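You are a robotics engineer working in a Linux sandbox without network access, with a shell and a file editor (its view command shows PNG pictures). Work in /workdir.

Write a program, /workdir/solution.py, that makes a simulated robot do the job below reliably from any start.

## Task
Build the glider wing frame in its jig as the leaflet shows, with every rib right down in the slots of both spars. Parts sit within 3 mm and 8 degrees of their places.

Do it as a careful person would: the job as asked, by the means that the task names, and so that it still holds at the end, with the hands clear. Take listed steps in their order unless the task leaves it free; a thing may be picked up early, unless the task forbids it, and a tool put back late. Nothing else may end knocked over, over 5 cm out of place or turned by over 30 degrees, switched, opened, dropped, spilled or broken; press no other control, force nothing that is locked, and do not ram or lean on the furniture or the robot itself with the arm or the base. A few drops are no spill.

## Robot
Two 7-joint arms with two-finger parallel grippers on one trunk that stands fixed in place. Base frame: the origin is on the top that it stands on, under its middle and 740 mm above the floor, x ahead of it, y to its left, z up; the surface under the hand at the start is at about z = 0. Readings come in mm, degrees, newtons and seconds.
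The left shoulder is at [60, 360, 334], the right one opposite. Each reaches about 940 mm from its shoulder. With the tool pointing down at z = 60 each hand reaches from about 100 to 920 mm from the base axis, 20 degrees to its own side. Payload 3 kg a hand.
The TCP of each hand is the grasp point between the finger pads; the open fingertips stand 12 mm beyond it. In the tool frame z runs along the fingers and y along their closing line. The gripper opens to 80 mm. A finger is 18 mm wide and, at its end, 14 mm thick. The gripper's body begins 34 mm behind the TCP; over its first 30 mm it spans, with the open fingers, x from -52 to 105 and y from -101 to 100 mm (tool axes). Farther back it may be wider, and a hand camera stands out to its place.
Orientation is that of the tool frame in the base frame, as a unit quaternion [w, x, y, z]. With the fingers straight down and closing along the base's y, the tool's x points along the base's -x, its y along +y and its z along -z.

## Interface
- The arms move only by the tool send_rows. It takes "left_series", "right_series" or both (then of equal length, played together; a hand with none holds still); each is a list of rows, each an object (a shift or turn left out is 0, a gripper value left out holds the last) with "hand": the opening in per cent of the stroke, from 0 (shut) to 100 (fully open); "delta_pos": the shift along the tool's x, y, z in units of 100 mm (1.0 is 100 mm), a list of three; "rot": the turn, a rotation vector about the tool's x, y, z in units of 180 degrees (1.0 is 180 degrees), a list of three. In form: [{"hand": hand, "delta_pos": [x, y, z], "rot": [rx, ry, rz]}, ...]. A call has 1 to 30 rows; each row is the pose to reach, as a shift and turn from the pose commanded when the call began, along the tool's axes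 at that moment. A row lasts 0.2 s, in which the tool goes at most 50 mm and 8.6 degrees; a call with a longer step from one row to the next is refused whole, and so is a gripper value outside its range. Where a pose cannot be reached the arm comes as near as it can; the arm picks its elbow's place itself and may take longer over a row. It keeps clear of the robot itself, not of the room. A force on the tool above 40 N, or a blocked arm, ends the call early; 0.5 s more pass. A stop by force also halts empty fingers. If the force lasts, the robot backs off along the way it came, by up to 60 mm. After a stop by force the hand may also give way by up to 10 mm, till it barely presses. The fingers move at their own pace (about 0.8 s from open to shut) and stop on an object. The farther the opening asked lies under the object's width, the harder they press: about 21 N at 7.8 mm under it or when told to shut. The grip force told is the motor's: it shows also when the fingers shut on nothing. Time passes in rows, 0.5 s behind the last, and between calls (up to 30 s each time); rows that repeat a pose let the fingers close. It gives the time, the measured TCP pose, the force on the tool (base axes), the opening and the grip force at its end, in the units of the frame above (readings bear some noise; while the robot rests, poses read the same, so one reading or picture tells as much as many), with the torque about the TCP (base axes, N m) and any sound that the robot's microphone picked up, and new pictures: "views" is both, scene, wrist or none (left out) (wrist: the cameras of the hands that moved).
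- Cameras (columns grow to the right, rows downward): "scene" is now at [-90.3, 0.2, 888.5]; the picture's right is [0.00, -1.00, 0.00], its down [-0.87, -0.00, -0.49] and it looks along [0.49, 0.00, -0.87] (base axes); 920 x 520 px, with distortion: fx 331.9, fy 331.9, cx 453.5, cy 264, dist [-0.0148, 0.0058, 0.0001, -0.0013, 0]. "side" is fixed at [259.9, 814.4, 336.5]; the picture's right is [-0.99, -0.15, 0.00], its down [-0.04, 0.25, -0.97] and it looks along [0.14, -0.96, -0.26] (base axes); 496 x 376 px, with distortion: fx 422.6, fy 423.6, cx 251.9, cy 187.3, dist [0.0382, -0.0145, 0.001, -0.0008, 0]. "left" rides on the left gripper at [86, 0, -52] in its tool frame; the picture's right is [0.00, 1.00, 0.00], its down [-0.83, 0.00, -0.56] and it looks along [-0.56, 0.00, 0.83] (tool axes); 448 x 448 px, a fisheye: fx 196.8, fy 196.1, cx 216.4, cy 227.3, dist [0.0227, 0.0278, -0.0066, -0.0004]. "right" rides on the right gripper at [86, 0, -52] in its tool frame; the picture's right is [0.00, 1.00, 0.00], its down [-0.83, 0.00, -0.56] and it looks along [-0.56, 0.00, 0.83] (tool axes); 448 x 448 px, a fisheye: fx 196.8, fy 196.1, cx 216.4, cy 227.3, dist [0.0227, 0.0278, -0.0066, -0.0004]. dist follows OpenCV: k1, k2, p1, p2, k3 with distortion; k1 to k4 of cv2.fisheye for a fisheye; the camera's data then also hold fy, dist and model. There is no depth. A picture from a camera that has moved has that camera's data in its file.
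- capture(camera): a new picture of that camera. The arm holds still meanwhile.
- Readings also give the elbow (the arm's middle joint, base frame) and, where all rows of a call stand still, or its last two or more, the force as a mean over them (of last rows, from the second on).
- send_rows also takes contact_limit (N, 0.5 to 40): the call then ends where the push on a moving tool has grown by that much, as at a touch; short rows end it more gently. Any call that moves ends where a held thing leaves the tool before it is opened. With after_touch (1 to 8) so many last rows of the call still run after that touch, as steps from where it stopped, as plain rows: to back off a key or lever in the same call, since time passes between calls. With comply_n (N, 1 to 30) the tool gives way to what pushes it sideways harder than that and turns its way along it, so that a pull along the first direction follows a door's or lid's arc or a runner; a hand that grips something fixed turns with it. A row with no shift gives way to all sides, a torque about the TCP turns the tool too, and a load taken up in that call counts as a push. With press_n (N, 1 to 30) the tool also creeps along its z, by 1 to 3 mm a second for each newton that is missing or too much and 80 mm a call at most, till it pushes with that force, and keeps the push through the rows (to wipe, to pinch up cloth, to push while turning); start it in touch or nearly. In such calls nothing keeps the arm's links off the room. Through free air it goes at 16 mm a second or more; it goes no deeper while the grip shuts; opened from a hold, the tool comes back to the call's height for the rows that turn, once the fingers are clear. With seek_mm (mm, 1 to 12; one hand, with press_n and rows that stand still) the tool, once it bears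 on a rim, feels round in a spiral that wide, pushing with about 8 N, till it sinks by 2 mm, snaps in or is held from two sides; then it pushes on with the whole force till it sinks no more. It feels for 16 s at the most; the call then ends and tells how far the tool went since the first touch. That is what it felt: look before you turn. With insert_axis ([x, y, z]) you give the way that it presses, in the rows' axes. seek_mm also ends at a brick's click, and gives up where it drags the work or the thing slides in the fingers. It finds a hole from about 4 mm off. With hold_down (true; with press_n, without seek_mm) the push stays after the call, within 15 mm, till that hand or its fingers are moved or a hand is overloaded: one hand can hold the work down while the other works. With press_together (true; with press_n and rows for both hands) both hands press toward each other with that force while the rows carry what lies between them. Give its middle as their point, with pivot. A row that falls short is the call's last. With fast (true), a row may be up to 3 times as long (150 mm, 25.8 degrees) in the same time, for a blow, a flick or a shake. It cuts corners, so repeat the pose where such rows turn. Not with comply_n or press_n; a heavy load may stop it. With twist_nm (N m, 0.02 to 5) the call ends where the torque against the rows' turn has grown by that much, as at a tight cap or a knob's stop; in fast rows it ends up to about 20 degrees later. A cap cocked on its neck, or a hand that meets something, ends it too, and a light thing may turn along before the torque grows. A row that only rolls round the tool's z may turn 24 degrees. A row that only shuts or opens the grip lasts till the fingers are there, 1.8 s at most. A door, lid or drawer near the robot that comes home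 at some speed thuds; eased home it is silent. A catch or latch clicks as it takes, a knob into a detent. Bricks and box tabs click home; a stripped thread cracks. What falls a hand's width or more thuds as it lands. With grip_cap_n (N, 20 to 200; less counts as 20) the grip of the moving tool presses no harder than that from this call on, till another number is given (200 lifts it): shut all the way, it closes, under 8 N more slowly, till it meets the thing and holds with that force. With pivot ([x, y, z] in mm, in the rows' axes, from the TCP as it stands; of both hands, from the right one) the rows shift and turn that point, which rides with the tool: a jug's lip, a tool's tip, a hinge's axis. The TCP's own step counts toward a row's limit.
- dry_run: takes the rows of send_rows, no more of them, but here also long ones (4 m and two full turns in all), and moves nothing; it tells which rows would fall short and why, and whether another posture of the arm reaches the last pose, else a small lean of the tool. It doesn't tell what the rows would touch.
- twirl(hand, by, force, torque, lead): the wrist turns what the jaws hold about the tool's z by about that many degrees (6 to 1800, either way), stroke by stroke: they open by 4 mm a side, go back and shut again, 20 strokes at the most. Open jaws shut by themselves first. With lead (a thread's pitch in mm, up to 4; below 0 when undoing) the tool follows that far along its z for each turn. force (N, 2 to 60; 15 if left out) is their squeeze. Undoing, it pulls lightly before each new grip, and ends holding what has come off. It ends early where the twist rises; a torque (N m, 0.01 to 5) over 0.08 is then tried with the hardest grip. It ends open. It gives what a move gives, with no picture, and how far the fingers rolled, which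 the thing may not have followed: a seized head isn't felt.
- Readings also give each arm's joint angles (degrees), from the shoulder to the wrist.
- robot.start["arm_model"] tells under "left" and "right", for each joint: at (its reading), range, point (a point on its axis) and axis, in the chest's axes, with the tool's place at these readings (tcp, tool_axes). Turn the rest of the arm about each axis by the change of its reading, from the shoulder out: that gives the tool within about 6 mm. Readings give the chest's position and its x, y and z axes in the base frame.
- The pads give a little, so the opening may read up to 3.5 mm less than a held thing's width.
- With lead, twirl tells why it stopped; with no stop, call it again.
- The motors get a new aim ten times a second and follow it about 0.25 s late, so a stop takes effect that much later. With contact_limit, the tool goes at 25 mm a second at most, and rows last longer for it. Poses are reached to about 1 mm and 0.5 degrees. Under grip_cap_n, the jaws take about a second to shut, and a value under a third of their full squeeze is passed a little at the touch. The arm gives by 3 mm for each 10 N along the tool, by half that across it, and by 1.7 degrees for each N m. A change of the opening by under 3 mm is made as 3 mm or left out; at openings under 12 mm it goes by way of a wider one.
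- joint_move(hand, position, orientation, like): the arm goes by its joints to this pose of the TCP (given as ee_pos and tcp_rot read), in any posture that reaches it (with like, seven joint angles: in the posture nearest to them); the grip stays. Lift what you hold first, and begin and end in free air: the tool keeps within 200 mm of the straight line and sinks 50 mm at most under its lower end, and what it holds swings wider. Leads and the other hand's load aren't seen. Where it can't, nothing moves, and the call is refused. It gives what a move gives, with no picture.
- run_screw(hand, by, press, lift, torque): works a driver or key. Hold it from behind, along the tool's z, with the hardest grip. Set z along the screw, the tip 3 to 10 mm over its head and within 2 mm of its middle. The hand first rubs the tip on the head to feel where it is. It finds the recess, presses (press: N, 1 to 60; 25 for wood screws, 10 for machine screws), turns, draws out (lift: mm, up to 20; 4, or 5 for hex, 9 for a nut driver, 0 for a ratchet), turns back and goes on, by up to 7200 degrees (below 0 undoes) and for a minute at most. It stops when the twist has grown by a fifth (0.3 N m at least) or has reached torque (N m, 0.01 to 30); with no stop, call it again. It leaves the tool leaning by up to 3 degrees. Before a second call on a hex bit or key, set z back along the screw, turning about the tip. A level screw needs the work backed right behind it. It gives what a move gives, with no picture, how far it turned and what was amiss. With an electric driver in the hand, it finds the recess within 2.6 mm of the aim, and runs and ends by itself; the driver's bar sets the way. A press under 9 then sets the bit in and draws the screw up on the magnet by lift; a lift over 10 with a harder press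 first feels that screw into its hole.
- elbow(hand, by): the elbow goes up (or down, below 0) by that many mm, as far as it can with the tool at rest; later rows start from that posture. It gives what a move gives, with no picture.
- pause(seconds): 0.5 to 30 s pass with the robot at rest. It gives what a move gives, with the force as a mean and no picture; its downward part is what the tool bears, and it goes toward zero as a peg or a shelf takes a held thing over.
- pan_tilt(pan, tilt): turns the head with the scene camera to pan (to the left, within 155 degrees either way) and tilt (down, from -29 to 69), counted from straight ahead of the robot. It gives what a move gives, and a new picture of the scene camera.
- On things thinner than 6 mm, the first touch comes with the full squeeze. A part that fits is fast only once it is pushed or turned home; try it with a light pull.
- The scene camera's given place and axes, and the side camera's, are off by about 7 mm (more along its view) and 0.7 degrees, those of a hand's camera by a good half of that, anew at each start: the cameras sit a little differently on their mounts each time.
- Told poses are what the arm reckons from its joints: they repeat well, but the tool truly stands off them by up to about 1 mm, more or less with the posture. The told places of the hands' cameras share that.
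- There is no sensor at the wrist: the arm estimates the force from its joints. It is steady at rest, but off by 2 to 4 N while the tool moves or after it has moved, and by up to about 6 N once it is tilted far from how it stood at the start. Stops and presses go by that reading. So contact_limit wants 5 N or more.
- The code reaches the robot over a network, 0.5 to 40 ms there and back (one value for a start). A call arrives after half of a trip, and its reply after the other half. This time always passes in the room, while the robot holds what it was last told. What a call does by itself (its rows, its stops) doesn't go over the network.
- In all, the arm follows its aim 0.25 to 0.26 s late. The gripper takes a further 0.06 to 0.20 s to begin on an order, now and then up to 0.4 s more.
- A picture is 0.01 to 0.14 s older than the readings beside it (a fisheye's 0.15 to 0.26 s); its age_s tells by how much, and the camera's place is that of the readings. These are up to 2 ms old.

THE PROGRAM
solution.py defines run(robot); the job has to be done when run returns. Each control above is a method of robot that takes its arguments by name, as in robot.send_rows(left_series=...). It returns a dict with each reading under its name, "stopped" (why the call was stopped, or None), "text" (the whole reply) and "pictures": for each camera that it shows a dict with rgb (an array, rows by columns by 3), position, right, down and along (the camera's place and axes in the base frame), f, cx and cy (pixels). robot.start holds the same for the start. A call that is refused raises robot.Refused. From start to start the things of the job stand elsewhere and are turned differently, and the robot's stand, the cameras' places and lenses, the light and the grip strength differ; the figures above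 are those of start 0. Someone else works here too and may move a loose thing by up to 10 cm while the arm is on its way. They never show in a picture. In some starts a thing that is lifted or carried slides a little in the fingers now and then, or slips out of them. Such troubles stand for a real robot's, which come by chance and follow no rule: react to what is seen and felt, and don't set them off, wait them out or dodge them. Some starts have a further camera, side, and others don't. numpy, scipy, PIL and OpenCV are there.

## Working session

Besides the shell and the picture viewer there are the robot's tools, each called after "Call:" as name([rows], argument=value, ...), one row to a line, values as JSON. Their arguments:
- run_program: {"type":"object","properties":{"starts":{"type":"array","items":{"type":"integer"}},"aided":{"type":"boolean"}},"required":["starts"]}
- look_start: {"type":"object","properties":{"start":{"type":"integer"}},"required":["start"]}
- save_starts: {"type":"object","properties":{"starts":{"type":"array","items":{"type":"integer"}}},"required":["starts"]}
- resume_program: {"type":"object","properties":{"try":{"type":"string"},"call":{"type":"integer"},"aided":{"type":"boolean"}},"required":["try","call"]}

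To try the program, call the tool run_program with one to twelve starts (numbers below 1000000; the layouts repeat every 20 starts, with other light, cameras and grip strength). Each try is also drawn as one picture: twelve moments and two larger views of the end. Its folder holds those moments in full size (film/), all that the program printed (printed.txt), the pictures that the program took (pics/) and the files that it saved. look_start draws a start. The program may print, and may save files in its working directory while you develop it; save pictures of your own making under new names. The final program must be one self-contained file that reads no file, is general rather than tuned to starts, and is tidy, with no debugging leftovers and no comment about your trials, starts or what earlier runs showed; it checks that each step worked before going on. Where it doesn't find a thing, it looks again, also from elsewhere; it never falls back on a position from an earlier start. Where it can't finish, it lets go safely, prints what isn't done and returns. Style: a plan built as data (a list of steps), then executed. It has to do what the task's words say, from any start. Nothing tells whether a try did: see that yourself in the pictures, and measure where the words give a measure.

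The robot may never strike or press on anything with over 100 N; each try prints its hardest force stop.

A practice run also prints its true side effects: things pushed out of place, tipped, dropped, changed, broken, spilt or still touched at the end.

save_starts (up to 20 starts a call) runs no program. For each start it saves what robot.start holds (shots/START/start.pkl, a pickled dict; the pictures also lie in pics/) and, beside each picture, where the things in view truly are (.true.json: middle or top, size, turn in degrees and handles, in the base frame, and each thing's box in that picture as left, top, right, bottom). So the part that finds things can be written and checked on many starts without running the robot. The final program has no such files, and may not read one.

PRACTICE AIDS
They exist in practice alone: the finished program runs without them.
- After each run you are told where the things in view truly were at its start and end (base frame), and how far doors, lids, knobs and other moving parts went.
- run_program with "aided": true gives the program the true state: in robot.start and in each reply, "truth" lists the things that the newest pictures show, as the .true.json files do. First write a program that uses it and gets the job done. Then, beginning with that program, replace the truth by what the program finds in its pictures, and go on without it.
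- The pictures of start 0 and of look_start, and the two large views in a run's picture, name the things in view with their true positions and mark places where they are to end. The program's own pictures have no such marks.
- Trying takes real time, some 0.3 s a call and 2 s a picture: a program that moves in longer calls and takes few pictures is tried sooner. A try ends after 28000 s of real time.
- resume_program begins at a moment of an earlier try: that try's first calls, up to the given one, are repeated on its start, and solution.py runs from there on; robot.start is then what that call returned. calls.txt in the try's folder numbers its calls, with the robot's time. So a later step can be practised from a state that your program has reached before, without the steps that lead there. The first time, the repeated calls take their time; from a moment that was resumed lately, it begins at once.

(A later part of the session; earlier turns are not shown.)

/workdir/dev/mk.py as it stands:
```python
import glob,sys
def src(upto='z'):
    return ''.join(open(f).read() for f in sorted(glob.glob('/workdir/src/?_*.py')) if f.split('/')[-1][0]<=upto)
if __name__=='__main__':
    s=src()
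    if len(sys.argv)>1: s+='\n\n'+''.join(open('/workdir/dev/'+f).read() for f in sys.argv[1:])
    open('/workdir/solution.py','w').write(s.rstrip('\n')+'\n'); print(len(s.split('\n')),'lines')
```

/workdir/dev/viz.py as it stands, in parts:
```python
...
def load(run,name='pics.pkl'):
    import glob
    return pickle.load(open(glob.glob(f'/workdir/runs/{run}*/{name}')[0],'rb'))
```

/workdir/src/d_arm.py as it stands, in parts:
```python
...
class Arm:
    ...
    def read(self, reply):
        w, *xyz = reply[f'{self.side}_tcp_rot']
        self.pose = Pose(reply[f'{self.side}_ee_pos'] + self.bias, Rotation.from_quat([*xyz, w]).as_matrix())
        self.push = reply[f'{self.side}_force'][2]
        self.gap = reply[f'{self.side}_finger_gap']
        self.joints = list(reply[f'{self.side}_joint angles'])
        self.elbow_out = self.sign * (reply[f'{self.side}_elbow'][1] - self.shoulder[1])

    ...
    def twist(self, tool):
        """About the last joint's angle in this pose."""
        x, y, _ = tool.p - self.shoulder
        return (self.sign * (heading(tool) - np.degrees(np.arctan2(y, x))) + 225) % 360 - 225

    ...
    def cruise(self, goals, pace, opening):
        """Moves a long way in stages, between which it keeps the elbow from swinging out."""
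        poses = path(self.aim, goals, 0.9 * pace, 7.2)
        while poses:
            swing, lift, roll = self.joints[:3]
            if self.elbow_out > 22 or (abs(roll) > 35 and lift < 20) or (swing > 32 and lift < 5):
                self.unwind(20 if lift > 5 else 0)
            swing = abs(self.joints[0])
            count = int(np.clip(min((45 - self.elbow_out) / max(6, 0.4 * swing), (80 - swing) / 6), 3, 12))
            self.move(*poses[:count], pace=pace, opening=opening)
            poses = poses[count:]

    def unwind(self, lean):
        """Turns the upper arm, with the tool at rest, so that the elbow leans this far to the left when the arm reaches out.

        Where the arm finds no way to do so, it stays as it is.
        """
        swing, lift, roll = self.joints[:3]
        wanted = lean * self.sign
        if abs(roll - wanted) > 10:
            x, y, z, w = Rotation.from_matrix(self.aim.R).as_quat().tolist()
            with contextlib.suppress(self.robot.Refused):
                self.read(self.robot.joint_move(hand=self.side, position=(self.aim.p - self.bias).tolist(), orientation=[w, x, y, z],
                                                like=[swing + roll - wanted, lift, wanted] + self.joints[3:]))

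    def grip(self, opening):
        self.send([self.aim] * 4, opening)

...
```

```bash
cd /workdir && sed -n 360,720p src/e_bench.py; cat src/f_plan.py
```

```text
                self.take(arm, kind, share > 0.35 and self.plan_grasp(arm, kind, pose, others, seat) or grasp)
                return arm
        raise Trouble(f'no {kind.name} is to be found')

    def clasp(self, arm, kind, grasp):
        """Lowers the open fingers round the part and closes them. Where a tip catches at a narrow gap, it tries a little to either side."""
        self.travel(arm, grasp.ready, grasp.opening)
        for aside in (0, 1, -1, 2, -2):
            tool = grasp.tool * Pose(aside * Y)
            near = tool.shifted(15 * grasp.up)
            arm.send(between(arm.aim, near, 10, 8) + between(near, tool, 5, 8), contact_limit=12)
            short = arm.pose.off(tool)[0]
            if not grasp.shortfall < short < 10:
                break
        if short > grasp.shortfall:
            raise Trouble(f'the fingers meet something at the {kind.name}')
        arm.grip(0)
        if not -3 < arm.gap - grasp.width < grasp.play:
            arm.grip(grasp.opening)
            raise Trouble(f'the fingers have missed the {kind.name}')
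        slip = grasp.held.to(arm.pose.inv() * grasp.tool * grasp.held)
        arm.kind, arm.held = kind, grasp.held.nudged(slip * (1, 0, 1, 0, 1, 0))

    def take(self, arm, kind, grasp):
        """Grips the first loose part of the kind and lifts it."""
        self.tried.append(grasp.tool)
        self.clasp(arm, kind, grasp)
        self.origin, self.astray, self.tried = self.loose[kind].pop(0), False, []
        arm.move(arm.aim.shifted(15 * grasp.up), pace=5)
        arm.move(grasp.ready, pace=15)

    # -- standing a part up again

    def makeshift_grasps(self, kind, pose):
        """Ways to take a part as it lies, each with what it costs. From each of them the hands can work round to the part's top."""
        for side, pitch, station in itertools.product(kind.sides, (0, 15, -15, -25, -30, 45), kind.stations):
            axes = pose.R @ side
            if axes[2, 2] < 0.5:
                continue
            tips, width = kind.hold(side @ attitude(0, pitch), station)
            if kind.needs_turning(tips.inv()) and not kind.next_hold(tips.inv()):
                continue
            roll = np.degrees(np.arctan2(axes[2, 1], axes[2, 2]))
            skews = {(round(-share * roll / 5) * 5, 0) for share in (0, 0.5, 1)}
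            skews |= {(0, yaw) for yaw in (15, -15, 28, -28) if not kind.slender}
            for (roll, yaw), depth in itertools.product(skews, (11, 6)):
                sink = width / 2 * abs(np.sin(np.radians(roll)))
                deeper = Pose((depth + sink - 12) * Z)
                tool = Pose(pose(tips.p), axes @ turn(X, roll) @ turn(Z, yaw) @ attitude(0, pitch)) * deeper
                from_top, tilt = np.degrees(np.arccos(np.clip((-tips.R[2, 2], -tool.R[2, 2]), -1, 1)))
                cost = 3 * min(from_top, 90) + 2 * tilt + abs(station) + 3 * abs(roll + yaw) - 15 * depth
                if sink < 6 and abs(roll) <= 35 and self.untried(tool):
                    yield cost / 1000, Grasp(tool, (tips * deeper).inv(), 0, width, 3 + abs(yaw) / 2, (depth + 1) / 2)

    def improvise(self, kind, pose, others):
        """The arm and the makeshift grasp that do best for room and cost; None if none has room."""
        best, close = (-np.inf, None), [body for body in others if clearance(pose(kind.shape.points[::5]), [body]) < 60]
        for cost, grasp in sorted(self.makeshift_grasps(kind, pose), key=lambda option: option[0]):
            if 1 - cost < best[0]:
                break
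            rooms = {}
            for opening in np.minimum(grasp.width + np.array((10, 7, 16, 24)), 80):
                tips = grasp.tool.shifted(5 * grasp.up)(finger_points(opening))
                rooms[opening] = min(clearance(tips, close + [(kind.shape, pose)]), tips[:, 2].min(), 3)
            grasp.opening = max(rooms, key=rooms.get)
            for arm in self.arms if rooms[grasp.opening] > 1.5 else ():
                hand = min(self.room(arm, at, HAND_POINTS, others) for at in (grasp.tool, grasp.ready))
                merit = min(hand / 12, rooms[grasp.opening] / 3) - cost - 5e-4 * abs(arm.twist(grasp.tool) + 40)
                if hand > 5 and merit > best[0]:
                    best = (merit, (arm, grasp))
        return best[1]

    def bring_up(self, kind, pose, others, seat):
        """Does something toward having the part stand upright with room around it."""
        choice = len(self.tried) % 4 < 3 and self.improvise(kind, pose, others)
        if not choice:
            return self.drag(kind, pose, others)
        arm, grasp = choice
        self.take(self.alone(arm), kind, grasp)
        while kind.needs_turning(arm.held):
            arm = self.hand_over(arm)
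        self.put_aside(arm, seat)

    def hand_over(self, giver):
        """Passes the held part to the other hand, which takes it a quarter turn nearer its top. Returns that hand's arm."""
        kind, taker = giver.kind, self.other(giver)
        tips, width = kind.next_hold(giver.held)
        first, second = giver.held.inv(), tips * Pose(-Z)
        along, up = np.sign(first.R[0, 0]) * X, -unit(unit(first.R[:, 2] * (0, 1, 1)) + second.R[:, 2])
        R = turn(Z, 90 * giver.sign) @ np.array([along, np.cross(up, along), up])
        self.travel(giver, Pose(MEETING - R @ (first.p + second.p) / 2, R) * first)
        self.clasp(taker, kind, Grasp(giver.pose * giver.held * second, second.inv(), width + 24, width, 3))
        giver.let_go(giver.gap + 20, -60 * giver.aim.R @ Z)
        return self.alone(taker)

    def touch_down(self, arm, tool, opening=None):
        """Brings the hand down gently till it bears on something, about in this pose. Returns how far above the pose that is."""
        self.travel(arm, tool.shifted(35 * Z), opening)
        arm.send(between(arm.aim, tool.shifted(14 * Z), 6, 8), contact_limit=12)
        return arm.press(tool, -5, 8)

    def put_aside(self, arm, seat=None):
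        """Sets the held part down, as upright as the hand allows, in a free place from which it can be taken to the seat."""
        def resting(pitch):
            part = Pose(R=attitude(0, pitch)) * arm.held
            return part.shifted(-part(kind.middle) * (1, 1, 0) - part(kind.shape.points)[:, 2].min() * Z)

        def free(place):
            points = place(kind.shape.points[::3])
            return (clearance(points + Z, others) > 0 and clearance(points, [body for body in others if body[0] is not JIG_SHAPE]) > 12
                    and self.room(arm, place * arm.held.inv(), HAND_POINTS, others) > 5)

        def handy(place):
            upright = kind.upright(place, place(kind.shape.points)[:, 2].min())
            grasps = (self.plan_grasp(taker, kind, upright, others, seat, 0.7) for taker in self.arms)
            return kind.apart(place, self.origin) > 20 and any(grasps)

        kind, others = arm.kind, self.bodies()
        rests = [part for part in map(resting, range(-30, 46)) if (part * arm.held.inv())(HAND_POINTS)[:, 2].min() > 6]
        rest = min(rests, key=lambda part: part(kind.middle)[2] - 40 * part.R[2, 2], default=resting(0))
        places = list(filter(free, (self.jig * spare * rest for spare in SPARE_PLACES)))
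        if not places:
            raise Trouble(f'there is no room to set the {kind.name} down')
        place = next(filter(handy, places), places[0])
        self.touch_down(arm, place * arm.held.inv())
        self.mislay(kind, place)
        arm.let_go(min(arm.gap + 16, 80), 45 * Z)

    def get_rid(self, arm):
        """Puts the held part aside or, failing that, straight down where the hand is."""
        try:
            self.put_aside(arm)
        except Trouble:
            if not arm.kind:
                raise
            lowest = arm.aim(np.r_[arm.held(arm.kind.shape.points), finger_points(arm.gap)])[:, 2].min()
            arm.send(between(arm.aim, arm.aim.shifted(-lowest * Z), 3, 8), contact_limit=8)
            self.mislay(arm.kind, arm.pose * arm.held)
            arm.let_go(min(arm.gap + 16, 80), 45 * Z)

    def drag(self, kind, pose, others):
        """Slides a part that cannot be gripped, under the closed fingertips, to where it can."""
        frame, points = kind.upright(pose), pose(kind.shape.points)
        middle = points[np.abs(kind.shape.points[:, 0] - kind.middle[0]) < 20]
        top = middle[middle[:, 2] > middle[:, 2].max() - 2].mean(0)
        for shift in DRAGS @ frame.R.T:
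            options = []
            for arm, yaw, pitch, aside in itertools.product(self.arms, range(0, 360, 90), (0, -10, -20, -28, 20), (0, 6, -6)):
                tool = Pose(top + aside * frame.R @ Y, attitude(frame.yaw + yaw, pitch)) * Pose((9 * np.sign(pitch), 0, -12))
                ends = (tool, tool.shifted(shift))
                fingers = min(clearance(at.shifted(2 * Z)(finger_points(0)), others) for at in ends)
                if fingers > 1.5 and self.untried(ends[1]):
                    hand = min(self.room(arm, at, HAND_POINTS, others) for at in ends)
                    options.append((min(hand, 10) - 0.05 * abs(pitch) - 0.2 * abs(aside) - 0.005 * abs(arm.twist(tool)), arm, tool))
            merit, arm, tool = max(options, key=lambda option: option[0], default=(0, None, None))
            if merit > 2 and clearance(points + shift + 3 * Z, others) > 0 and self.improvise(kind, pose.shifted(shift), others):
                self.tried.append(tool.shifted(shift))
                pressed = tool.shifted((self.touch_down(self.alone(arm), tool, 0) - 1.5) * Z)
                arm.send(path(arm.aim, [pressed, pressed.shifted(shift)], 5, 8), contact_limit=20)
                self.loose[kind][0] = pose.shifted((arm.pose.p - tool.p) * (1, 1, 0))
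                return arm.move(arm.aim.shifted(5 * Z), arm.aim.shifted(45 * Z), pace=15)
        self.tried = []
        raise Trouble(f'there is no room to take the {kind.name}')

    # -- fitting a part

    def level(self, arm, beside):
        """Rests the held rib on top of both spars, beside its slots. That undoes a swing in the fingers and tells its height there."""
        rest = self.jig * beside * Pose((9, 0, 19.4), turn(Y, 5.5))
        home = rest * arm.held.inv()
        arm.held = home.shifted(self.touch_down(arm, home) * Z).inv() * rest
        arm.move(arm.aim.shifted(20 * Z), pace=10)

    def line_up(self, arm, seat, height, slack):
        """Holds the part this high over its seat and measures both in one picture. slack: how far it may have moved in the fingers.

        Returns the pose in which the tool has the part in its seat.
        """
        kind = arm.kind
        seat = self.jig.inv() * self.seat_for(arm, kind, seat, arm.held)
        over = (self.jig * seat * arm.held.inv()).shifted(height * Z)
        if arm.aim.off(over)[0] > 40:
            self.travel(arm, over.shifted(25 * Z))
        arm.move(over, pace=10, contact_limit=12)
        view, pose = arm.look(), arm.pose * arm.held
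        for share, blur, doubt in ((1, 1.5, 0.1), (1 / 3, 1, 0.02)):
            pose = align(kind.shape.lengthwise(), kind.paint, pose, [view], [], np.multiply(slack, share), blur, doubt)
        pose, _ = refine(kind.shape, pose, [view], self.fitted(), np.maximum(np.multiply(slack, 0.12), (0, 0.4, 0.3, 0.5, 0.2, 0.3)))
        arm.held = arm.pose.inv() * pose
        return self.jig_in(view, self.seated, [(kind.shape, pose)]) * seat * arm.held.inv()

    def try_at(self, arm, home, offset, height, goal, force):
        """Lowers the held part from the height toward goal, at an offset from its seat. Returns the height reached."""
        spot = home.shifted(self.jig.R @ (*offset, 0))
        arm.send(between(arm.aim, spot.shifted(height * Z), 3, 8) + [spot.shifted(height * Z)])
        return arm.press(spot, goal, force)

    def insert(self, arm, seat, clear):
        """Lowers a loosely fitting part from the height clear into its seat. Where it catches, it is lifted and measured anew."""
        for offset in LOOSE_SEARCH:
            home = self.line_up(arm, seat, clear + 8, (9, 0, 8, 0, 12 if arm.kind is SADDLE else 6, 0))
            if self.try_at(arm, home, offset, clear + 2, -5, 11) < clear / 3:
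                return
            arm.send(between(arm.aim, arm.aim.shifted((home.p[2] + clear + 15 - arm.aim.p[2]) * Z), 5, 8))
        raise Trouble(f'the {arm.kind.name} does not go into its seat')

    def start_rib(self, arm, seat):
        """Pushes the held rib, nose down, onto the main spar. Its notch grips the spar, so from then on it is not drawn back.

        Its place along itself is measured beside the station, where the printed line of the same colour is not behind it.
        """
        beside, nose_down = seat.shifted(12 * np.sign(seat.p[1]) * Y), Pose(R=turn(Y, -6))
        for along in (0, -1.5, 1.5):
            self.level(arm, beside)
            self.line_up(arm, beside * nose_down, 28, (12, 0, 0, 0, 0, 0))
            home = self.line_up(arm, seat * nose_down, 28, (1, 0, 0, 0, 0, 0))
            height = self.try_at(arm, home, (along, 0), 22, RIB_STARTED - 1.3, 22)
            if height < 14 and self.find_slot(arm, Pose((arm.pose.p[0], *home.p[1:]), home.R), height) < RIB_ASTRIDE:
                return
            arm.send(between(arm.aim, home.shifted(40 * Z), 5, 8))
        raise Trouble(f'the {arm.kind.name} does not go onto the main spar')

    def find_slot(self, arm, home, height):
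        """Works a rib that bears on the rim of its slot along the spar, each way in turn, till it sinks in. Returns its height."""
        def slid():
            return (arm.pose.p - home.p) @ self.jig.R @ Y

        before = np.inf
        for way in (arm.sign, -arm.sign, arm.sign):
            pull = 1.3
            while height > RIB_STARTED and way * slid() < 3.5 and pull < (12 if height < RIB_ASTRIDE else 2):
                sinking = height < before - 0.7
                pull += 0 if sinking else 1.2
                before, height = height, self.try_at(arm, home, (0, slid() if sinking else way * pull), height, RIB_STARTED - 1.3, 22)
        return height

    def release(self, arm, seat, away):
        """Leaves the held part in its seat."""
        self.seated.append((arm.kind, seat))
        self.last_arm = arm
        arm.let_go(max(13, 1.6 * arm.kind.width), away * Z)

    def lay(self, kind, seat, clear):
        """Fits a spar, the tube or the saddle, which goes home while it is held."""
        if not self.is_seated(seat):
            arm = self.pick(kind, seat)
            self.insert(arm, seat, clear)
            self.release(arm, seat, 50)
        return self.check(self.last_arm, kind, seat)

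    def slot_in(self, kind, seat):
        """Fits a rib, which is started while it is held and then pressed home."""
        if not self.is_seated(seat):
            arm = self.pick(kind, seat)
            self.start_rib(arm, seat)
            self.release(arm, seat, 20)
        self.press_home(self.last_arm, kind, seat, 13)

    def press_home(self, arm, kind, seat, proud):
        """Presses a rib, which stands up to proud mm high, into both spars in turn with one fingertip."""
        outline = kind.shape.points[:, ::2]

        def press(x, above, goal, force):
            under = outline[np.abs(outline[:, 0] - x) < 9]
            tips = self.jig * seat * Pose((x, 5.5, (under[:, 1] + np.tan(np.radians(10)) * (under[:, 0] - x)).max()), attitude(0, 10))
            home = tips.nudged((0, 0, -12, 0, 0, 0))
            over = Pose((*home.p[:2], BOARD_HEIGHT + outline[:, 1].max() + 12 + proud + 8), home.R)
            if arm.aim.off(over)[0] > 100:
                self.travel(arm, over.shifted(20 * Z), 0)
            arm.move(over, pace=25, opening=0)
            arm.move(home.shifted((above + 2) * Z), pace=4)
            height = arm.press(home, goal, force)
            arm.move(over, pace=10)
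            return height

        rear = press(REAR_AT, proud, 2.5, 20) if proud > 5 else proud
        main = min(proud, 6)
        for force in (20, 28, 32):
            main = press(-5, main + 1, -3, force)
            rear = press(REAR_AT, rear + 1, -3, force)
            if max(main, rear) < 1.4:
                break
        arm.move(arm.aim.shifted(30 * Z))
        if not -2 < main < RIB_STARTED:
            self.check(arm, kind, seat)
        if not all(-2 < height < 2.2 for height in (main, rear)):
            raise Trouble(f'the {kind.name} stands {main:.1f} mm high at the main spar and {rear:.1f} mm at the rear one')

    def press_ribs(self, ribs):
        """Feels that each rib is still right down, and presses it again."""
        for kind, seat in ribs:
            if not self.is_seated(seat):
                self.slot_in(kind, seat)
        for kind, seat in sorted(ribs, key=lambda rib: rib[1].p[1]):
            self.press_home(self.alone(self.left), kind, seat, 4)

    def check(self, arm, kind, seat):
        """Looks whether a fitted part is in its seat, and returns how far along itself it is off."""
        self.travel(arm, self.viewpoint(arm, kind, self.jig * seat))
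        view, rest = arm.look(), [part for part in self.seated if part[1] is not seat]
        jig = self.jig_in(view, rest, [(kind.shape, self.jig * seat)])
        pose, others = jig * seat, [(other.shape, jig * at) for other, at in rest]
        start = align(kind.painted, kind.paint, pose, [view], others + [(kind.shape, pose)], (25 if kind is TUBE else 5, 0, 0, 0, 0, 0))
        seen, share = refine(kind.shape, start, [view], others, (2, 0.7, 0.5, 1, 0.3, 0.3))
        off = np.abs(pose.to(seen))
        if share < 0.35 or (off > (30 if kind is TUBE else 3, 3, 3, 8, 3, 3)).any():
            self.seated.remove((kind, seat))
            self.mislay(kind, seen)
            raise Trouble(f'the {kind.name} is not in its seat')
        return pose.to(seen)[0]

    def lay_tube(self, kind, seat, clear):
        """Lays the tube in the notches, and slides it along them till it stands out alike at both ends."""
        off, held = self.lay(kind, seat, clear), Pose(kind.grip, attitude()).inv()
        arm = self.last_arm
        tool = self.seat_for(arm, kind, seat, held) * held.inv()
        for _ in range(3):
            if abs(off) < 1.3:
                break
            self.travel(arm, tool.shifted(45 * Z), 13)
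            arm.move(tool, pace=10, contact_limit=12)
            arm.grip(0)
            arm.move(tool.shifted(-off * (self.jig * seat).R @ X), pace=2)
            arm.let_go(13, 50 * Z)
            off = self.check(arm, kind, seat)
        if abs(off) > 2:
            raise Trouble(f'the {kind.name} lies {abs(off):.1f} mm off the middle')

    def hands_clear(self):
        """Lifts the hands off the work, sets down what one of them still holds, and parks them."""
        if not self.leaflet:
            return
        for arm in sorted(self.arms, key=lambda arm: bool(arm.kind)):
            if arm.aim.p[2] < 90 or arm.aim.off(self.other(arm).aim)[0] < 150:
                arm.move(arm.aim.shifted(2 * Z), arm.aim.shifted(-35 * arm.aim.R @ Z), pace=6)
            if arm.kind:
                self.get_rid(arm)
            self.park(arm)

    def recover(self, attempt):
        """Makes ready for another attempt: hands clear and, unless a part is known to be astray, a fresh look at where the parts are."""
        for arm in self.arms:
            if arm.dropped:
                self.mislay(*arm.dropped)
                arm.dropped = None
        self.hands_clear()
        if self.leaflet and not self.astray:
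            self.take_stock(attempt)


# ---------------------------------------------------------------- the job


def along_span(x, z):
    return Pose((x, 0, z), turn(Z, 90))


RIBS = [(kind, Pose(side * station * Y)) for kind, station in zip((ORANGE_RIB, WHITE_RIB, BLUE_RIB), STATIONS) for side in (-1, 1)]

PLAN = [
    ('find the jig', Bench.find_jig, {}),
    ('draw the hands back', Bench.draw_back, {}),
    ('find the leaflet', Bench.find_leaflet, {}),
    ("feel the board's height with the left hand", Bench.feel_board, {'side': 'left'}),
    ("calibrate the left hand's camera", Bench.calibrate, {'side': 'left'}),
    ("feel the board's height with the right hand", Bench.feel_board, {'side': 'right'}),
    ("calibrate the right hand's camera", Bench.calibrate, {'side': 'right'}),
    ("calibrate the head's camera", Bench.calibrate_head, {}),
    ('measure where the leaflet stands', Bench.find_leaflet, {}),
    ('find the parts', Bench.take_stock, {}),
    ('rear spar into the jig', Bench.lay, {'kind': REAR_SPAR, 'seat': along_span(REAR_AT, 0), 'clear': 12}),
    ('main spar into the jig', Bench.lay, {'kind': MAIN_SPAR, 'seat': along_span(0, 0), 'clear': 12}),
    *[(f'{"left" if seat.p[1] > 0 else "right"} {kind.name} into both spars', Bench.slot_in, {'kind': kind, 'seat': seat})
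      for kind, seat in RIBS],
    ('every rib right down', Bench.press_ribs, {'ribs': RIBS}),
    ('carbon tube into the notches', Bench.lay_tube, {'kind': TUBE, 'seat': along_span(TUBE_AT, TUBE_SEAT), 'clear': 14}),
    ('servo saddle astride the rear spar', Bench.lay, {'kind': SADDLE, 'seat': along_span(REAR_AT, 0), 'clear': 25}),
    ('hands clear', Bench.hands_clear, {}),
]
ATTEMPTS = 12


def carry_out(bench, name, skill, arguments):
    """Does one step of the plan, if need be in several attempts. Tells whether it is done."""
    for attempt in range(ATTEMPTS):
        try:
            if attempt:
                bench.recover(attempt)
            skill(bench, **arguments)
            return True
        except (Trouble, ValueError, bench.robot.Refused) as trouble:
            print(f'{name}: {trouble}')
    return False


def run(robot):
    bench = Bench(robot)
    for number, step in enumerate(PLAN):
        if not carry_out(bench, *step):
            undone = PLAN[number:-1] if carry_out(bench, *PLAN[-1]) else PLAN[number:]
            if undone:
                print('Not done:', '; '.join(name for name, _, _ in undone))
                return
    print('The wing frame is built.')
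```

```bash
cd /workdir && ls runs | tail -12; cat dev/res.py; cat dev/o_76b.py; cat dev/log.py | head -120; grep -h -i "refus\|cannot\|can't" runs/05[89]*/printed.txt runs/06*/printed.txt | sort | uniq -c | sort -rn | head -20
```

```text
058_start75
058_start76
058_start78
059_start76
060_start76
061_start76
062_start76
063_start76
064_start76
065_start76
066_start76
067_start76
# python dev/res.py RUN CALL [STEPS]: dev build that resumes at the step begun at this call
import sys,glob,pickle,subprocess
subprocess.run(['python','/workdir/dev/mk.py','log.py'])
S=pickle.load(open(glob.glob(f'/workdir/runs/{sys.argv[1]}*/dev.pkl')[0],'rb'))['states'][int(sys.argv[2])]
if int(sys.argv[1][:3])<66: S['seated']=[i+2 for i in S['seated']]
if len(sys.argv)>3: S['steps']=int(sys.argv[3])
open('/workdir/solution.py','a').write('\n_restore(%r)\n'%S+''.join(open('/workdir/dev/'+f).read() for f in sys.argv[4:])); print(S['name'])

_init76 = Bench.__init__
def _i(b, robot):
    _init76(b, robot)
    for a in b.arms: a.aim = a.pose
    b.right.correct(-1.6 * Z)
    b.origin = b.loose[MAIN_SPAR].pop(0)
    flat = Pose((215, -20, 11.5), turn(Z, 90) @ turn(X, 90))
    gs = [g for _, g in b.makeshift_grasps(MAIN_SPAR, flat)] + [g for _, g in b.makeshift_grasps(MAIN_SPAR, MAIN_SPAR.turned(flat, 180))]
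    g = min(gs, key=lambda g: np.linalg.norm((b.left.pose * g.held)(MAIN_SPAR.middle) - (295, -76, 98)))
    LOG('held', (b.left.pose * g.held)(MAIN_SPAR.middle), (b.left.pose * g.held).R.round(2).tolist())
    b.left.kind, b.left.held = MAIN_SPAR, g.held
Bench.__init__ = _i
_lay = Bench.lay; _first = [1]
def _l(b, **k):
    if _first.pop() if _first else 0: raise Trouble('on purpose')
    return _lay(b, **k)
Bench.lay = _l
# ---- dev logging (not part of the final program)
import pickle, time, traceback
np.set_printoptions(suppress=True, precision=2, linewidth=220)
_F = None; _ev = []; _T = [0.0]
def LOG(*a):
    print('%6.1f' % _T[0], *a, file=_F, flush=True)
def _p(pose): return '%s%s' % (pose.p.round(1), np.degrees(Rotation.from_matrix(pose.R).as_euler('xyz')).round(1))
class Spy:
    def __init__(s, robot):
        s.r, s.start, s.Refused, s.known, s.n, s.trace = robot, robot.start, robot.Refused, [], 0, None; s.see(robot.start)
    def see(s, r):
        from scipy.optimize import linear_sum_assignment as lsa
        T = [t for t in (r.get('truth') or []) if any(w in t['name'] for w in ('spar', 'rib', 'tube', 'saddle', 'leaflet', 'carton'))]
        pairs = {}
        if T and s.known:
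            C = np.array([[np.linalg.norm(np.array(t['centre']) - k['centre']) + (1e5 if k['name'] != t['name'] else 0) + 20 * abs(max(k['size']) - max(t['size'])) for k in s.known] for t in T])
            pairs = {i: j for i, j in zip(*lsa(C)) if C[i, j] < 1e4}
        for i, t in enumerate(T):
            if i not in pairs: s.known.append(dict(t)); continue
            k = s.known[pairs[i]]; c = np.array(t['centre'])
            if np.linalg.norm(c - k['centre']) > 2.5 or abs(t['tilt'] - k['tilt']) > 5:
                near = min(np.linalg.norm(c - r[h + '_ee_pos']) for h in ('left', 'right')) if 'left_ee_pos' in r else 0
                if near > 60 or t['tilt'] > 30: LOG('   !! moved', t['name'], k['centre'], k['yaw'], '->', t['centre'], t['yaw'], t['tilt'])
                k.update(t)
    def __getattr__(s, name):
        def f(**kw):
            r = getattr(s.r, name)(**kw); s.n += 1; _T[0] = r.get('t', _T[0]); s.see(r)
            extra = [l for l in r['text'].split('\n') if any(w in l for w in ('leant', 'short', 'sound', 'thud', 'heard', 'left the', 'slid', 'slip', 'click')) and 'truth' not in l]
            if extra or r['stopped']: LOG('   ## call', s.n, r['stopped'], extra)
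            for h in ('left', 'right'):
                if h + '_series' in kw or kw.get('hand') == h: print(s.n, h, r['t'], r[h + '_ee_pos'], r[h + '_tcp_rot'], 'elbow', r[h + '_elbow'], r[h + '_joint angles'], r[h + '_force'], r[h + '_finger_gap'], file=_G)
            if getattr(s, 'trace', None) is not None: s.trace.append(r)
            return r
        return f
def _wrap(owner, name, after):
    old = owner[name] if isinstance(owner, dict) else getattr(owner, name)
    def new(*a, **k):
        out = old(*a, **k); after(out, *a, **k); return out
    owner.__setitem__(name, new) if isinstance(owner, dict) else setattr(owner, name, new)
_views = []
def _keep(v):
    if not any(v is w for w in _views): _views.append(v)
    return [i for i, w in enumerate(_views) if w is v][0]
def _kname(shape): return next((k.name for k in KINDS if shape is k.shape), 'frame')
def _refined(out, shape, pose, views, others, freedom, *a):
    LOG('    refine', _kname(shape), 'v', [_keep(v) for v in views], _p(out[0]), 'step', pose.to(out[0]), 'share %.2f' % out[1])
    _ev.append((_kname(shape), [_keep(v) for v in views], (pose.p, pose.R), (out[0].p, out[0].R), [(_kname(s), p.p, p.R) for s, p in others if _kname(s) != 'frame']))
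_wrap(globals(), 'refine', _refined)
_wrap(globals(), 'fit_lines', lambda out, lines, pose, views, *a: LOG('    lines v', [_keep(v) for v in views], _p(out[0]), 'step', pose.to(out[0]), 'share %.2f' % out[1]))
_wrap(Bench, 'plan_grasp', lambda g, *a, **k: LOG('    grasp', g and (_p(g.tool * Pose(R=turn(Y, 180))), g.opening)))
_wrap(Bench, 'take', lambda o, b, arm, kind, g, **k: LOG('  took', kind.name, 'gap', arm.gap, 'slip', g.held.to(arm.held), 'call', b.robot.n))
_wrap(Bench, 'check', lambda o, b, arm, kind, seat: LOG('  check', kind.name, 'off %.1f' % o))
_wrap(Bench, 'level', lambda o, b, arm, seat: LOG('  level', _p(arm.held.inv() * Pose(R=turn(Y, 180)))))
def _G_(g): return '%s open %.0f w %.1f held %s' % (_p(g.tool * Pose(R=turn(Y, 180))), g.opening, g.width, _p(g.held.inv() * Pose(R=turn(Y, 180))))
def _true(b, kind, pose):
    T = [t for t in b.robot.known if kind.name.split()[-1] in t['name']]
    t = T and min(T, key=lambda t: np.linalg.norm(np.array(t['centre']) - pose(kind.middle)))
    return t and (t['centre'], t['yaw'], t['tilt'])
_wrap(globals(), 'make_out', lambda o, kind, views, *a: LOG('    make_out v', [_keep(v) for v in views], [(round(float(s), 2), p(kind.middle).round().tolist(), round(np.degrees(np.arccos(p.R[2, 2].clip(-1, 1))))) for p, s in o]))
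_mo = []; _B = []
_wrap(globals(), 'make_out', lambda o, kind, views, guesses, *a: _mo.append(dict(kind=kind.name, views=[_keep(v) for v in views], guesses=[_pp(g) for g in guesses],
    state=_state(_B[-1], ''), truth=_true(_B[-1], kind, o[0][0]), found=_pp(o[0][0]))))
_wrap(Bench, 'locate', lambda p, b, kind, near, *a: LOG('  LOCATE', kind.name, 'near', near(kind.middle).round(), p and (p(kind.middle).round(1), _p(p), 'true', _true(b, kind, p)), 'call', b.robot.n))
_wrap(Bench, 'improvise', lambda c, b, kind, pose, *a: LOG('    improvise', pose(kind.middle).round(), c and (c[0].side, _G_(c[1]))))
_wrap(Bench, 'hand_over', lambda a, b, g: LOG('  HANDED to', a.side, 'gap', a.gap, 'call', b.robot.n))
_wrap(Bench, 'put_aside', lambda o, b, arm, *a: LOG('  ASIDE', _p(arm.pose * arm.held), 'call', b.robot.n))
_wrap(Bench, 'drag', lambda o, b, kind, pose, *a: LOG('  DRAGGED to', b.loose[kind][0](kind.middle).round(), _p(b.tried[-1] * Pose(R=turn(Y, 180))), 'call', b.robot.n))
_wrap(Bench, 'line_up', lambda home, b, arm, *a: LOG('  home', _p(home * Pose(R=turn(Y, 180))), 'gap', arm.gap, 'call', b.robot.n))
_wrap(Bench, 'take_stock', lambda o, b, *a: [LOG('  stock', k.name, [(*p.p[:2].round().tolist(), round(p.yaw)) for p in b.loose[k][:4]]) for k in KINDS if b.missing(k)])
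_wrap(Bench, 'find_leaflet', lambda o, b: LOG('  leaflet', _p(b.leaflet)))
_wrap(Arm, 'correct', lambda o, arm, sh: LOG('  bias', arm.bias, 'mount', _p(arm.mount)))
_press = Arm.press; _presses = []
def _press2(arm, home, goal, force):
    arm.robot.trace = tr = []; f0 = arm.push; rows = []; send = arm.send
    def spy(poses, *a, **k):
        r = send(poses, *a, **k); rows.append((arm.pose.p, poses[-1].p, r[arm.side + '_force'])); return r
    arm.send = spy
    try: h = _press(arm, home, goal, force)
    finally: arm.robot.trace = None; del arm.send
    _presses.append((arm.side, arm.kind and arm.kind.name, home.p, np.array(rows)))
    P = [np.array(r[arm.side + '_ee_pos']) + arm.bias - home.p for r in tr]
    LOG('    press %.0f,%.0f -> %.1f |' % (home.p[0], home.p[1], h), ' '.join('%.1f/%.0f' % (p[2], r[arm.side + '_force'][2] - f0) for p, r in zip(P, tr)), '| xy', P[-2][:2] if len(P) > 1 else '')
    return h
Arm.press = _press2
_init = Trouble.__init__
def _tr(self, text): LOG('TROUBLE', text); _init(self, text)
Trouble.__init__ = _tr
_states = {}
_pp = lambda p: p and (p.p.tolist(), p.R.tolist())
def _state(b, name):
    seats = [a.get('seat') for _, _, a in PLAN]
    return dict(name=name, jig=_pp(b.jig), leaflet=_pp(b.leaflet), head_error=_pp(b.head_error), loose=[[_pp(p) for p in b.loose[k]] for k in KINDS],
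        seated=[[i for i, s in enumerate(seats) if s is seat][0] for _, seat in b.seated], astray=b.astray, origin=_pp(b.origin), tried=[_pp(p) for p in b.tried], last=b.last_arm.side,
        arms=[dict(bias=a.bias.tolist(), mount=_pp(a.mount), aim=_pp(a.aim)) for a in (b.left, b.right)])
def _restore(S):
    global PLAN
    full = PLAN
    def init(b, robot):
        up = lambda t: t and Pose(*t)
        b.robot, b.jig, b.leaflet, b.head_error = robot, up(S['jig']), up(S['leaflet']), up(S['head_error'])
        b.loose = {k: [up(p) for p in l] for k, l in zip(KINDS, S['loose'])}
        b.seated = [(full[i][2]['kind'], full[i][2]['seat']) for i in S['seated']]
        b.astray, b.origin, b.tried = S.get('astray', False), up(S.get('origin')) or Pose(), [up(p) for p in S.get('tried', [])]
        for side, d in zip(('left', 'right'), S['arms']):
            a = Arm.__new__(Arm); a.robot, a.side, a.sign = robot, side, 1 if side == 'left' else -1; a.shoulder = np.array([60, 360 * a.sign, 334])
            a.bias, a.mount, a.aim, a.kind, a.held, a.dropped = np.array(d['bias']), up(d['mount']), up(d['aim']), None, None, None
            a.read(robot.start); setattr(b, side, a)
        b.last_arm = getattr(b, S['last']); b.arms = b.left, b.right
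    Bench.__init__ = init
    first = [n for n, _, _ in full].index(S['name'])
    PLAN = [(n, s if first <= i < first + S.get('steps', 99) else (lambda b, **k: None), a) for i, (n, s, a) in enumerate(full)]
def _named(name, skill):
    def f(b, **k):
        b.step = name; _B.append(b); LOG('STEP', name, 'call', b.robot.n, 'cpu %.0f' % time.process_time()); _states[b.robot.n] = _state(b, name)
        return getattr(b, skill.__name__)(**k)
    return f
PLAN = [(n, _named(n, s), a) for n, s, a in PLAN]
_run = run
def run(robot):
    global _F, _G
      2 refused 0 it found no way there; nothing moved
      1 refused [41, 14, 20, 150, 164.9, -0.3, -192.0] it found no way there; nothing moved
      1 refused [41, 14, 20, 150, -16.900000000000006, 20, -13.5] it found no way there; nothing moved
      1 refused [41, 14, 20, 150, -15.099999999999994, 20, -12.0] it found no way there; nothing moved
      1 refused 80 it found no way there; nothing moved
      1 refused 40 it found no way there; nothing moved
      1 refused 160 it found no way there; nothing moved
      1 refused 120 it found no way there; nothing moved
      1 refused (520, 285, 259) it found no way there; nothing moved
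      1 refused (430, 95, 259) it found no way there; nothing moved
```

```bash
cd /workdir && cat runs/067_start76/printed.txt | head -40; echo; head -80 runs/067_start76/trace.txt | cut -c1-260
```

```text
main spar into the jig: on purpose
main spar into the jig: the left hand did not arrive (out of reach)
main spar into the jig: the left hand did not arrive (out of reach)
main spar into the jig: the left hand did not arrive (out of reach)
main spar into the jig: the left hand did not arrive (out of reach)
main spar into the jig: the left hand did not arrive (out of reach)
main spar into the jig: the left hand did not arrive (out of reach)
main spar into the jig: the left hand did not arrive (out of reach)
main spar into the jig: the left hand did not arrive (out of reach)
main spar into the jig: the left hand did not arrive (out of reach)
main spar into the jig: the left hand did not arrive (out of reach)
main spar into the jig: the left hand did not arrive (out of reach)
Not done: main spar into the jig; right orange rib into both spars; left orange rib into both spars; right white rib into both spars; left white rib into both spars; right blue rib into both spars; left blue rib into both spars; every rib right down; carbon tube into the notches; servo saddle astride the rear spar

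1 left 628.2 [319.3, 100.5, 97.3] [0.227, 0.558, 0.797, 0.048] elbow [51.9, 194.9, 615.1] [118.1, 20.3, -58.6, 147.8, 162.2, -0.5, -167.8] [2.5, 0.4, 1.9] 18.9
2 left 629.4 [350.1, 113.1, 87.6] [0.223, 0.397, 0.889, 0.053] elbow [67.0, 169.0, 599.1] [107.5, 25.0, -51.4, 143.3, 160.6, -3.3, -147.0] [2.4, 1.2, 1.1] 18.9
3 left 630.5 [380.7, 126.4, 78.5] [0.211, 0.222, 0.95, 0.055] elbow [102.3, 155.1, 584.9] [93.9, 27.9, -42.7, 137.4, 160.4, -8.0, -130.2] [1.4, 0.9, 0.4] 18.9
4 left 631.7 [411.7, 140.1, 69.6] [0.19, 0.037, 0.979, 0.057] elbow [148.0, 152.1, 569.9] [79.0, 30.9, -34.5, 129.7, 164.8, -14.3, -119.9] [2.2, 2.1, 0.8] 18.9
5 left 632.8 [442.1, 152.9, 60.2] [0.161, -0.148, 0.974, 0.053] elbow [198.1, 164.2, 555.0] [62.9, 33.6, -24.1, 121.8, 164.9, -20.8, -105.7] [1.3, 0.0, 1.4] 18.9
6 left 633.9 [472.3, 167.1, 50.6] [0.133, -0.325, 0.935, 0.05] elbow [245.1, 183.1, 537.2] [48.7, 37.4, -15.1, 113.5, 164.9, -27.1, -91.5] [0.2, 0.5, 0.4] 18.9
7 left 634.7 [483.4, 171.2, 48.0] [0.121, -0.382, 0.915, 0.051] elbow [260.9, 191.1, 527.9] [43.8, 39.1, -11.9, 110.0, 164.9, -29.8, -86.9] [0.1, 2.2, -0.5] 18.9
8 left 636.1 [483.4, 171.4, 27.0] [0.121, -0.382, 0.915, 0.051] elbow [272.1, 192.0, 517.1] [40.3, 41.3, -6.6, 109.7, 157.4, -28.6, -79.4] [1.0, 0.8, 0.4] 18.9
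9 left 637.0 [483.3, 171.6, 24.1] [0.121, -0.382, 0.915, 0.051] elbow [276.2, 196.1, 515.8] [38.3, 41.5, -3.7, 110.0, 153.4, -28.8, -75.7] [1.0, 0.8, 0.2] 18.9
10 left 637.9 [483.4, 171.0, 21.4] [0.121, -0.382, 0.915, 0.051] elbow [280.0, 200.0, 515.1] [36.4, 41.8, -1.0, 110.3, 149.5, -29.1, -72.0] [1.7, 0.2, 0.5] 18.9
11 left 638.8 [482.7, 170.9, 18.3] [0.121, -0.382, 0.915, 0.051] elbow [280.0, 198.1, 513.0] [36.6, 42.1, -1.0, 110.3, 149.3, -28.8, -71.7] [0.9, 0.6, 2.0] 18.9
12 left 639.8 [482.8, 171.0, 18.3] [0.121, -0.382, 0.915, 0.051] elbow [280.0, 198.1, 513.0] [36.6, 42.1, -1.1, 110.4, 149.3, -28.7, -71.6] [0.4, 1.6, 8.0] 18.9
13 left 640.7 [483.1, 171.1, 17.8] [0.121, -0.382, 0.915, 0.051] elbow [281.0, 199.1, 512.9] [36.5, 42.2, -0.9, 110.2, 149.3, -28.8, -71.7] [0.8, -0.2, 9.1] 18.9
14 left 641.6 [483.0, 171.0, 18.6] [0.121, -0.382, 0.915, 0.051] elbow [280.1, 199.0, 513.0] [36.5, 42.1, -0.9, 110.3, 149.1, -28.9, -71.5] [2.0, 0.7, 0.0] 18.9
15 left 643.1 [482.9, 171.0, 18.6] [0.121, -0.382, 0.915, 0.051] elbow [280.1, 199.0, 513.0] [36.5, 42.1, -0.9, 110.3, 149.1, -28.9, -71.5] [2.0, 0.6, 0.1] 34.8
16 left 644.4 [482.9, 170.8, 63.3] [0.121, -0.382, 0.915, 0.051] elbow [269.9, 217.2, 540.0] [33.6, 36.3, 2.0, 112.0, 149.4, -33.0, -73.5] [2.3, 0.4, -0.6] 34.8
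17 left 645.4 [489.1, 193.8, 99.7] [0.101, -0.313, 0.944, 0.04] elbow [256.0, 237.0, 565.0] [34.1, 30.5, -5.7, 113.3, 163.6, -32.9, -100.5] [1.7, 0.5, -0.2] 34.8
18 left 646.1 [489.0, 199.9, 107.0] [0.1, -0.297, 0.949, 0.034] elbow [254.0, 247.0, 571.0] [31.9, 28.8, -4.3, 114.5, 163.4, -32.6, -103.4] [1.4, -0.2, 0.5] 34.8
19 left 646.9 [490.3, 205.4, 114.8] [0.099, -0.28, 0.955, 0.028] elbow [251.8, 256.1, 577.0] [29.6, 27.3, -2.9, 115.2, 163.4, -32.5, -106.6] [1.5, 0.4, 0.7] 34.8
20 left 647.6 [490.5, 212.1, 121.7] [0.096, -0.26, 0.961, 0.023] elbow [249.9, 265.9, 582.0] [26.7, 25.9, -1.1, 116.0, 163.7, -32.6, -110.6] [2.0, -0.1, 0.8] 34.8
21 left 648.5 [491.0, 217.3, 129.4] [0.095, -0.244, 0.965, 0.018] elbow [247.0, 274.2, 587.9] [24.4, 24.4, 0.4, 116.8, 163.9, -32.6, -113.8] [1.3, -0.9, -0.5] 34.8
22 left 649.2 [491.3, 219.4, 133.4] [0.095, -0.235, 0.967, 0.017] elbow [246.1, 278.2, 589.9] [23.6, 23.8, 0.9, 117.0, 163.9, -32.8, -115.2] [2.2, 0.0, -0.4] 34.8
23 left 650.0 [491.7, 222.3, 136.4] [0.094, -0.227, 0.969, 0.012] elbow [244.1, 283.0, 592.1] [21.9, 23.1, 1.9, 117.4, 164.5, -32.6, -117.5] [2.4, 1.1, -1.7] 34.8
24 left 650.7 [492.0, 224.8, 139.1] [0.094, -0.223, 0.97, 0.012] elbow [243.0, 284.8, 594.0] [21.2, 22.6, 2.3, 117.5, 164.6, -32.8, -118.4] [1.9, 1.3, -1.6] 34.8
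25 left 651.4 [491.9, 227.5, 141.5] [0.092, -0.214, 0.972, 0.006] elbow [242.9, 291.0, 596.0] [19.2, 22.1, 3.7, 117.9, 164.8, -32.7, -120.3] [1.7, -0.4, -1.1] 34.8
26 left 652.2 [492.0, 229.2, 144.0] [0.092, -0.206, 0.974, 0.006] elbow [241.0, 294.1, 596.8] [18.2, 21.7, 4.4, 118.1, 164.8, -32.7, -121.7] [1.4, 0.5, -1.0] 34.8
27 left 652.9 [492.5, 231.3, 147.0] [0.093, -0.202, 0.975, 0.005] elbow [240.1, 296.0, 598.9] [17.4, 21.2, 5.0, 118.2, 164.8, -33.0, -122.5] [1.4, 0.0, -0.9] 34.8
```

```bash
cd /workdir && python - <<'E'
import re
p='src/d_arm.py'; s=open(p).read()
s=s.replace("""            if self.elbow_out > 22 or (abs(roll) > 35 and lift < 20) or (swing > 32 and lift < 5):
""","""            if self.flipped() or self.elbow_out > 22 or (abs(roll) > 35 and lift < 20) or (swing > 32 and lift < 5):
""")
old=s[s.index("    def unwind(self, lean):"):s.index("    def grip(self, opening):")]
new='''    def flipped(self):
        """Whether the forearm has rolled over, so that the wrist has to bend backward, where it soon meets its stop."""
        return abs(self.joints[4]) > 110 and self.joints[5] < 5

    def unwind(self, lean):
        """Turns the upper arm, with the tool at rest, so that the elbow leans this far to the left when the arm reaches out.

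        A forearm that has rolled over is rolled back. Where the arm finds no way to do so, it stays as it is.
        """
        swing, lift, roll, elbow, forearm, bend, last = self.joints
        wanted, wrist = lean * self.sign, [0, -bend, self.sign * self.twist(self.aim)] if self.flipped() else [forearm, bend, last]
        if self.flipped() or abs(roll - wanted) > 10:
            x, y, z, w = Rotation.from_matrix(self.aim.R).as_quat().tolist()
            with contextlib.suppress(self.robot.Refused):
                self.read(self.robot.joint_move(hand=self.side, position=(self.aim.p - self.bias).tolist(), orientation=[w, x, y, z],
                                                like=[swing + roll - wanted, lift, wanted, elbow, *wrist]))

'''
s=s.replace(old,new); open(p,'w').write(s)
E
python - <<'E'
import pickle,glob
S=pickle.load(open(glob.glob('/workdir/shots/*/start.pkl')[0],'rb'))
for side in ('left','right'):
    m=S['arm_model'][side]
    print(side,[ (j['range']) for j in m['joints']] if 'joints' in m else m)
E
head -3 runs/058_start75/calls.txt; cat dev/t46.py | head -40; tail -30 dev/log.py
```

```text
left {'at': [16.25, -8.18, 4.72, 133.65, 0.83, 54.49, 20.44], 'range': [[-164.0, 164.0], [-99.0, 99.0], [-164.0, 164.0], [6.0, 174.0], [-164.0, 164.0], [-33.0, 179.0], [-209.0, 119.0]], 'point': [[60.0, 360.0, 0.0], [60.0, 360.0, 0.0], [16.8, 372.6, 312.8], [93.1, 343.3, 324.5], [430.5, 216.2, 168.7], [430.5, 216.2, 168.7], [512.9, 185.4, 61.8]], 'axis': [[0.0, 0.0, -1.0], [0.2799, 0.96, 0.0], [0.1366, -0.0398, -0.9898], [0.3572, 0.934, 0.0117], [-0.7629, 0.2845, 0.5806], [0.3494, 0.937, 0.0], [-0.0003, 0.0001, 1.0]], 'slides': [False, False, False, False, False, False, False], 'tcp': [513.0, 185.4, -38.2], 'tool_axes': [[-1.0, 0.0002, -0.0003], [0.0002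, 1.0, -0.0001], [0.0003, -0.0001, -1.0]]}
right {'at': [5.61, 10.0, 2.66, 116.29, -0.6, 53.73, 8.63], 'range': [[-164.0, 164.0], [-99.0, 99.0], [-164.0, 164.0], [6.0, 174.0], [-164.0, 164.0], [-33.0, 179.0], [-209.0, 119.0]], 'point': [[60.0, -360.0, 0.0], [60.0, -360.0, 0.0], [114.6, -354.6, 311.2], [195.0, -342.9, 296.9], [549.5, -290.3, 136.2], [549.5, -290.3, 136.2], [636.5, -277.3, 29.2]], 'axis': [[0.0, 0.0, 1.0], [-0.0978, 0.9952, 0.0], [0.1727, 0.017, 0.9848], [-0.1431, 0.9897, 0.008], [0.7972, 0.1201, -0.5917], [-0.1493, 0.9888, -0.0005], [-0.0001, -0.0005, -1.0]], 'slides': [False, False, False, False, False, False, False], 'tcp': [636.5, -277.3, -70.8], 'tool_axes': [[-1.0, 0.0007, 0.0001], [0.0007, 1.0, -0.0005], [-0.0001, -0.0005, -1.0]]}
1 1.1 s pan_tilt
2 3.2 s send_rows
3 5.8 s send_rows
import sys,glob,re; sys.path.insert(0,'/workdir/dev')
import mk; exec(mk.src('d'))
np.set_printoptions(suppress=True,precision=1,linewidth=200)
def arm(side):
    a=Arm.__new__(Arm); a.side=side; a.sign=1 if side=='left' else -1; a.shoulder=np.array([60,360*a.sign,334]); return a
A={s:arm(s) for s in ('left','right')}
def turned(a,tool):
    flange=tool((0,0,-207)); off=unit(a.wrist(tool)[0]-flange); to=a.shoulder-flange; ax=tool.R[:,2]; to=unit(to-(to@ax)*ax)
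    return np.degrees(np.arccos(np.clip(off@to,-1,1)))
rows=[]
for d in sorted(glob.glob('/workdir/runs/0[456]*_*/trace.txt')):
    for l in open(d):
        m=re.findall(r'\[.*?\]',l)
        if len(m)<5: continue
        side=l.split()[1]; p,q,e,j=[eval(x) for x in m[:4]]
        tool=Pose(p,Rotation.from_quat(q[1:]+q[:1]).as_matrix())
        if abs(j[4])>45 or j[5]<8: rows.append((d.split('/')[-2],l.split()[0],side,p,tool.R[:,2].round(2),j,turned(A[side],tool),A[side].strain(tool)))
if __name__=='__main__':
    T=np.array([(r[6],abs(r[5][4]),r[5][5],r[7],r[5][0]) for r in rows]); print(len(T))
    for lo in range(0,180,15):
        s=T[(T[:,0]>=lo)&(T[:,0]<lo+15)]
        if len(s): print(lo,len(s),'|j5|',np.percentile(s[:,1],(0,50,95,100)),'j6',np.percentile(s[:,2],(0,50,100)),'swing',np.percentile(s[:,4],(50,95,100)),'unstrained',(s[:,3]<1.5).sum())
    seen=set()
    for r in rows:
        if r[6]>85 and (r[0],int(r[1])//30) not in seen: seen.add((r[0],int(r[1])//30)); print(*r[:6],'%.0f %.0f'%r[6:])
    t=Pose([288.4, 86.4, 106.4],Rotation.from_quat([0.699, 0.678, 0.042,0.223]).as_matrix()); print('stuck',turned(A['left'],t),A['left'].strain(t))
    def init(b, robot):
        up = lambda t: t and Pose(*t)
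        b.robot, b.jig, b.leaflet, b.head_error = robot, up(S['jig']), up(S['leaflet']), up(S['head_error'])
        b.loose = {k: [up(p) for p in l] for k, l in zip(KINDS, S['loose'])}
        b.seated = [(full[i][2]['kind'], full[i][2]['seat']) for i in S['seated']]
        b.astray, b.origin, b.tried = S.get('astray', False), up(S.get('origin')) or Pose(), [up(p) for p in S.get('tried', [])]
        for side, d in zip(('left', 'right'), S['arms']):
            a = Arm.__new__(Arm); a.robot, a.side, a.sign = robot, side, 1 if side == 'left' else -1; a.shoulder = np.array([60, 360 * a.sign, 334])
            a.bias, a.mount, a.aim, a.kind, a.held, a.dropped = np.array(d['bias']), up(d['mount']), up(d['aim']), None, None, None
            a.read(robot.start); setattr(b, side, a)
        b.last_arm = getattr(b, S['last']); b.arms = b.left, b.right
    Bench.__init__ = init
    first = [n for n, _, _ in full].index(S['name'])
    PLAN = [(n, s if first <= i < first + S.get('steps', 99) else (lambda b, **k: None), a) for i, (n, s, a) in enumerate(full)]
def _named(name, skill):
    def f(b, **k):
        b.step = name; _B.append(b); LOG('STEP', name, 'call', b.robot.n, 'cpu %.0f' % time.process_time()); _states[b.robot.n] = _state(b, name)
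        return getattr(b, skill.__name__)(**k)
    return f
PLAN = [(n, _named(n, s), a) for n, s, a in PLAN]
_run = run
def run(robot):
    global _F, _G
    _F, _G = open('log.txt', 'w'), open('trace.txt', 'w', buffering=1)
    try: _run(Spy(robot))
    except Exception: LOG(traceback.format_exc()); raise
    finally:
        LOG('END cpu %.0f' % time.process_time())
        pickle.dump(dict(mo=_mo, presses=_presses, states=_states, ev=_ev, views=[dict(rgb=v.rgb, p=v.pose.p, R=v.pose.R, focal=v.focal, centre=v.centre, dist=v.dist, fisheye=v.fisheye,
            tool=(v.covers[0][1].p, v.covers[0][1].R, 2 * (-v.covers[0][0].prisms[0].high[1] + 0.3)) if v.covers else None) for v in _views]), open('dev.pkl', 'wb'))
```

```bash
cd /workdir && sed -i 's/\[0, -bend, self.sign \* self.twist(self.aim)\]/[0, -bend, self.twist(self.aim)]/' src/d_arm.py && python dev/res.py 059_start76 71 1 o_76b.py
```

```text
1814 lines
main spar into the jig
```

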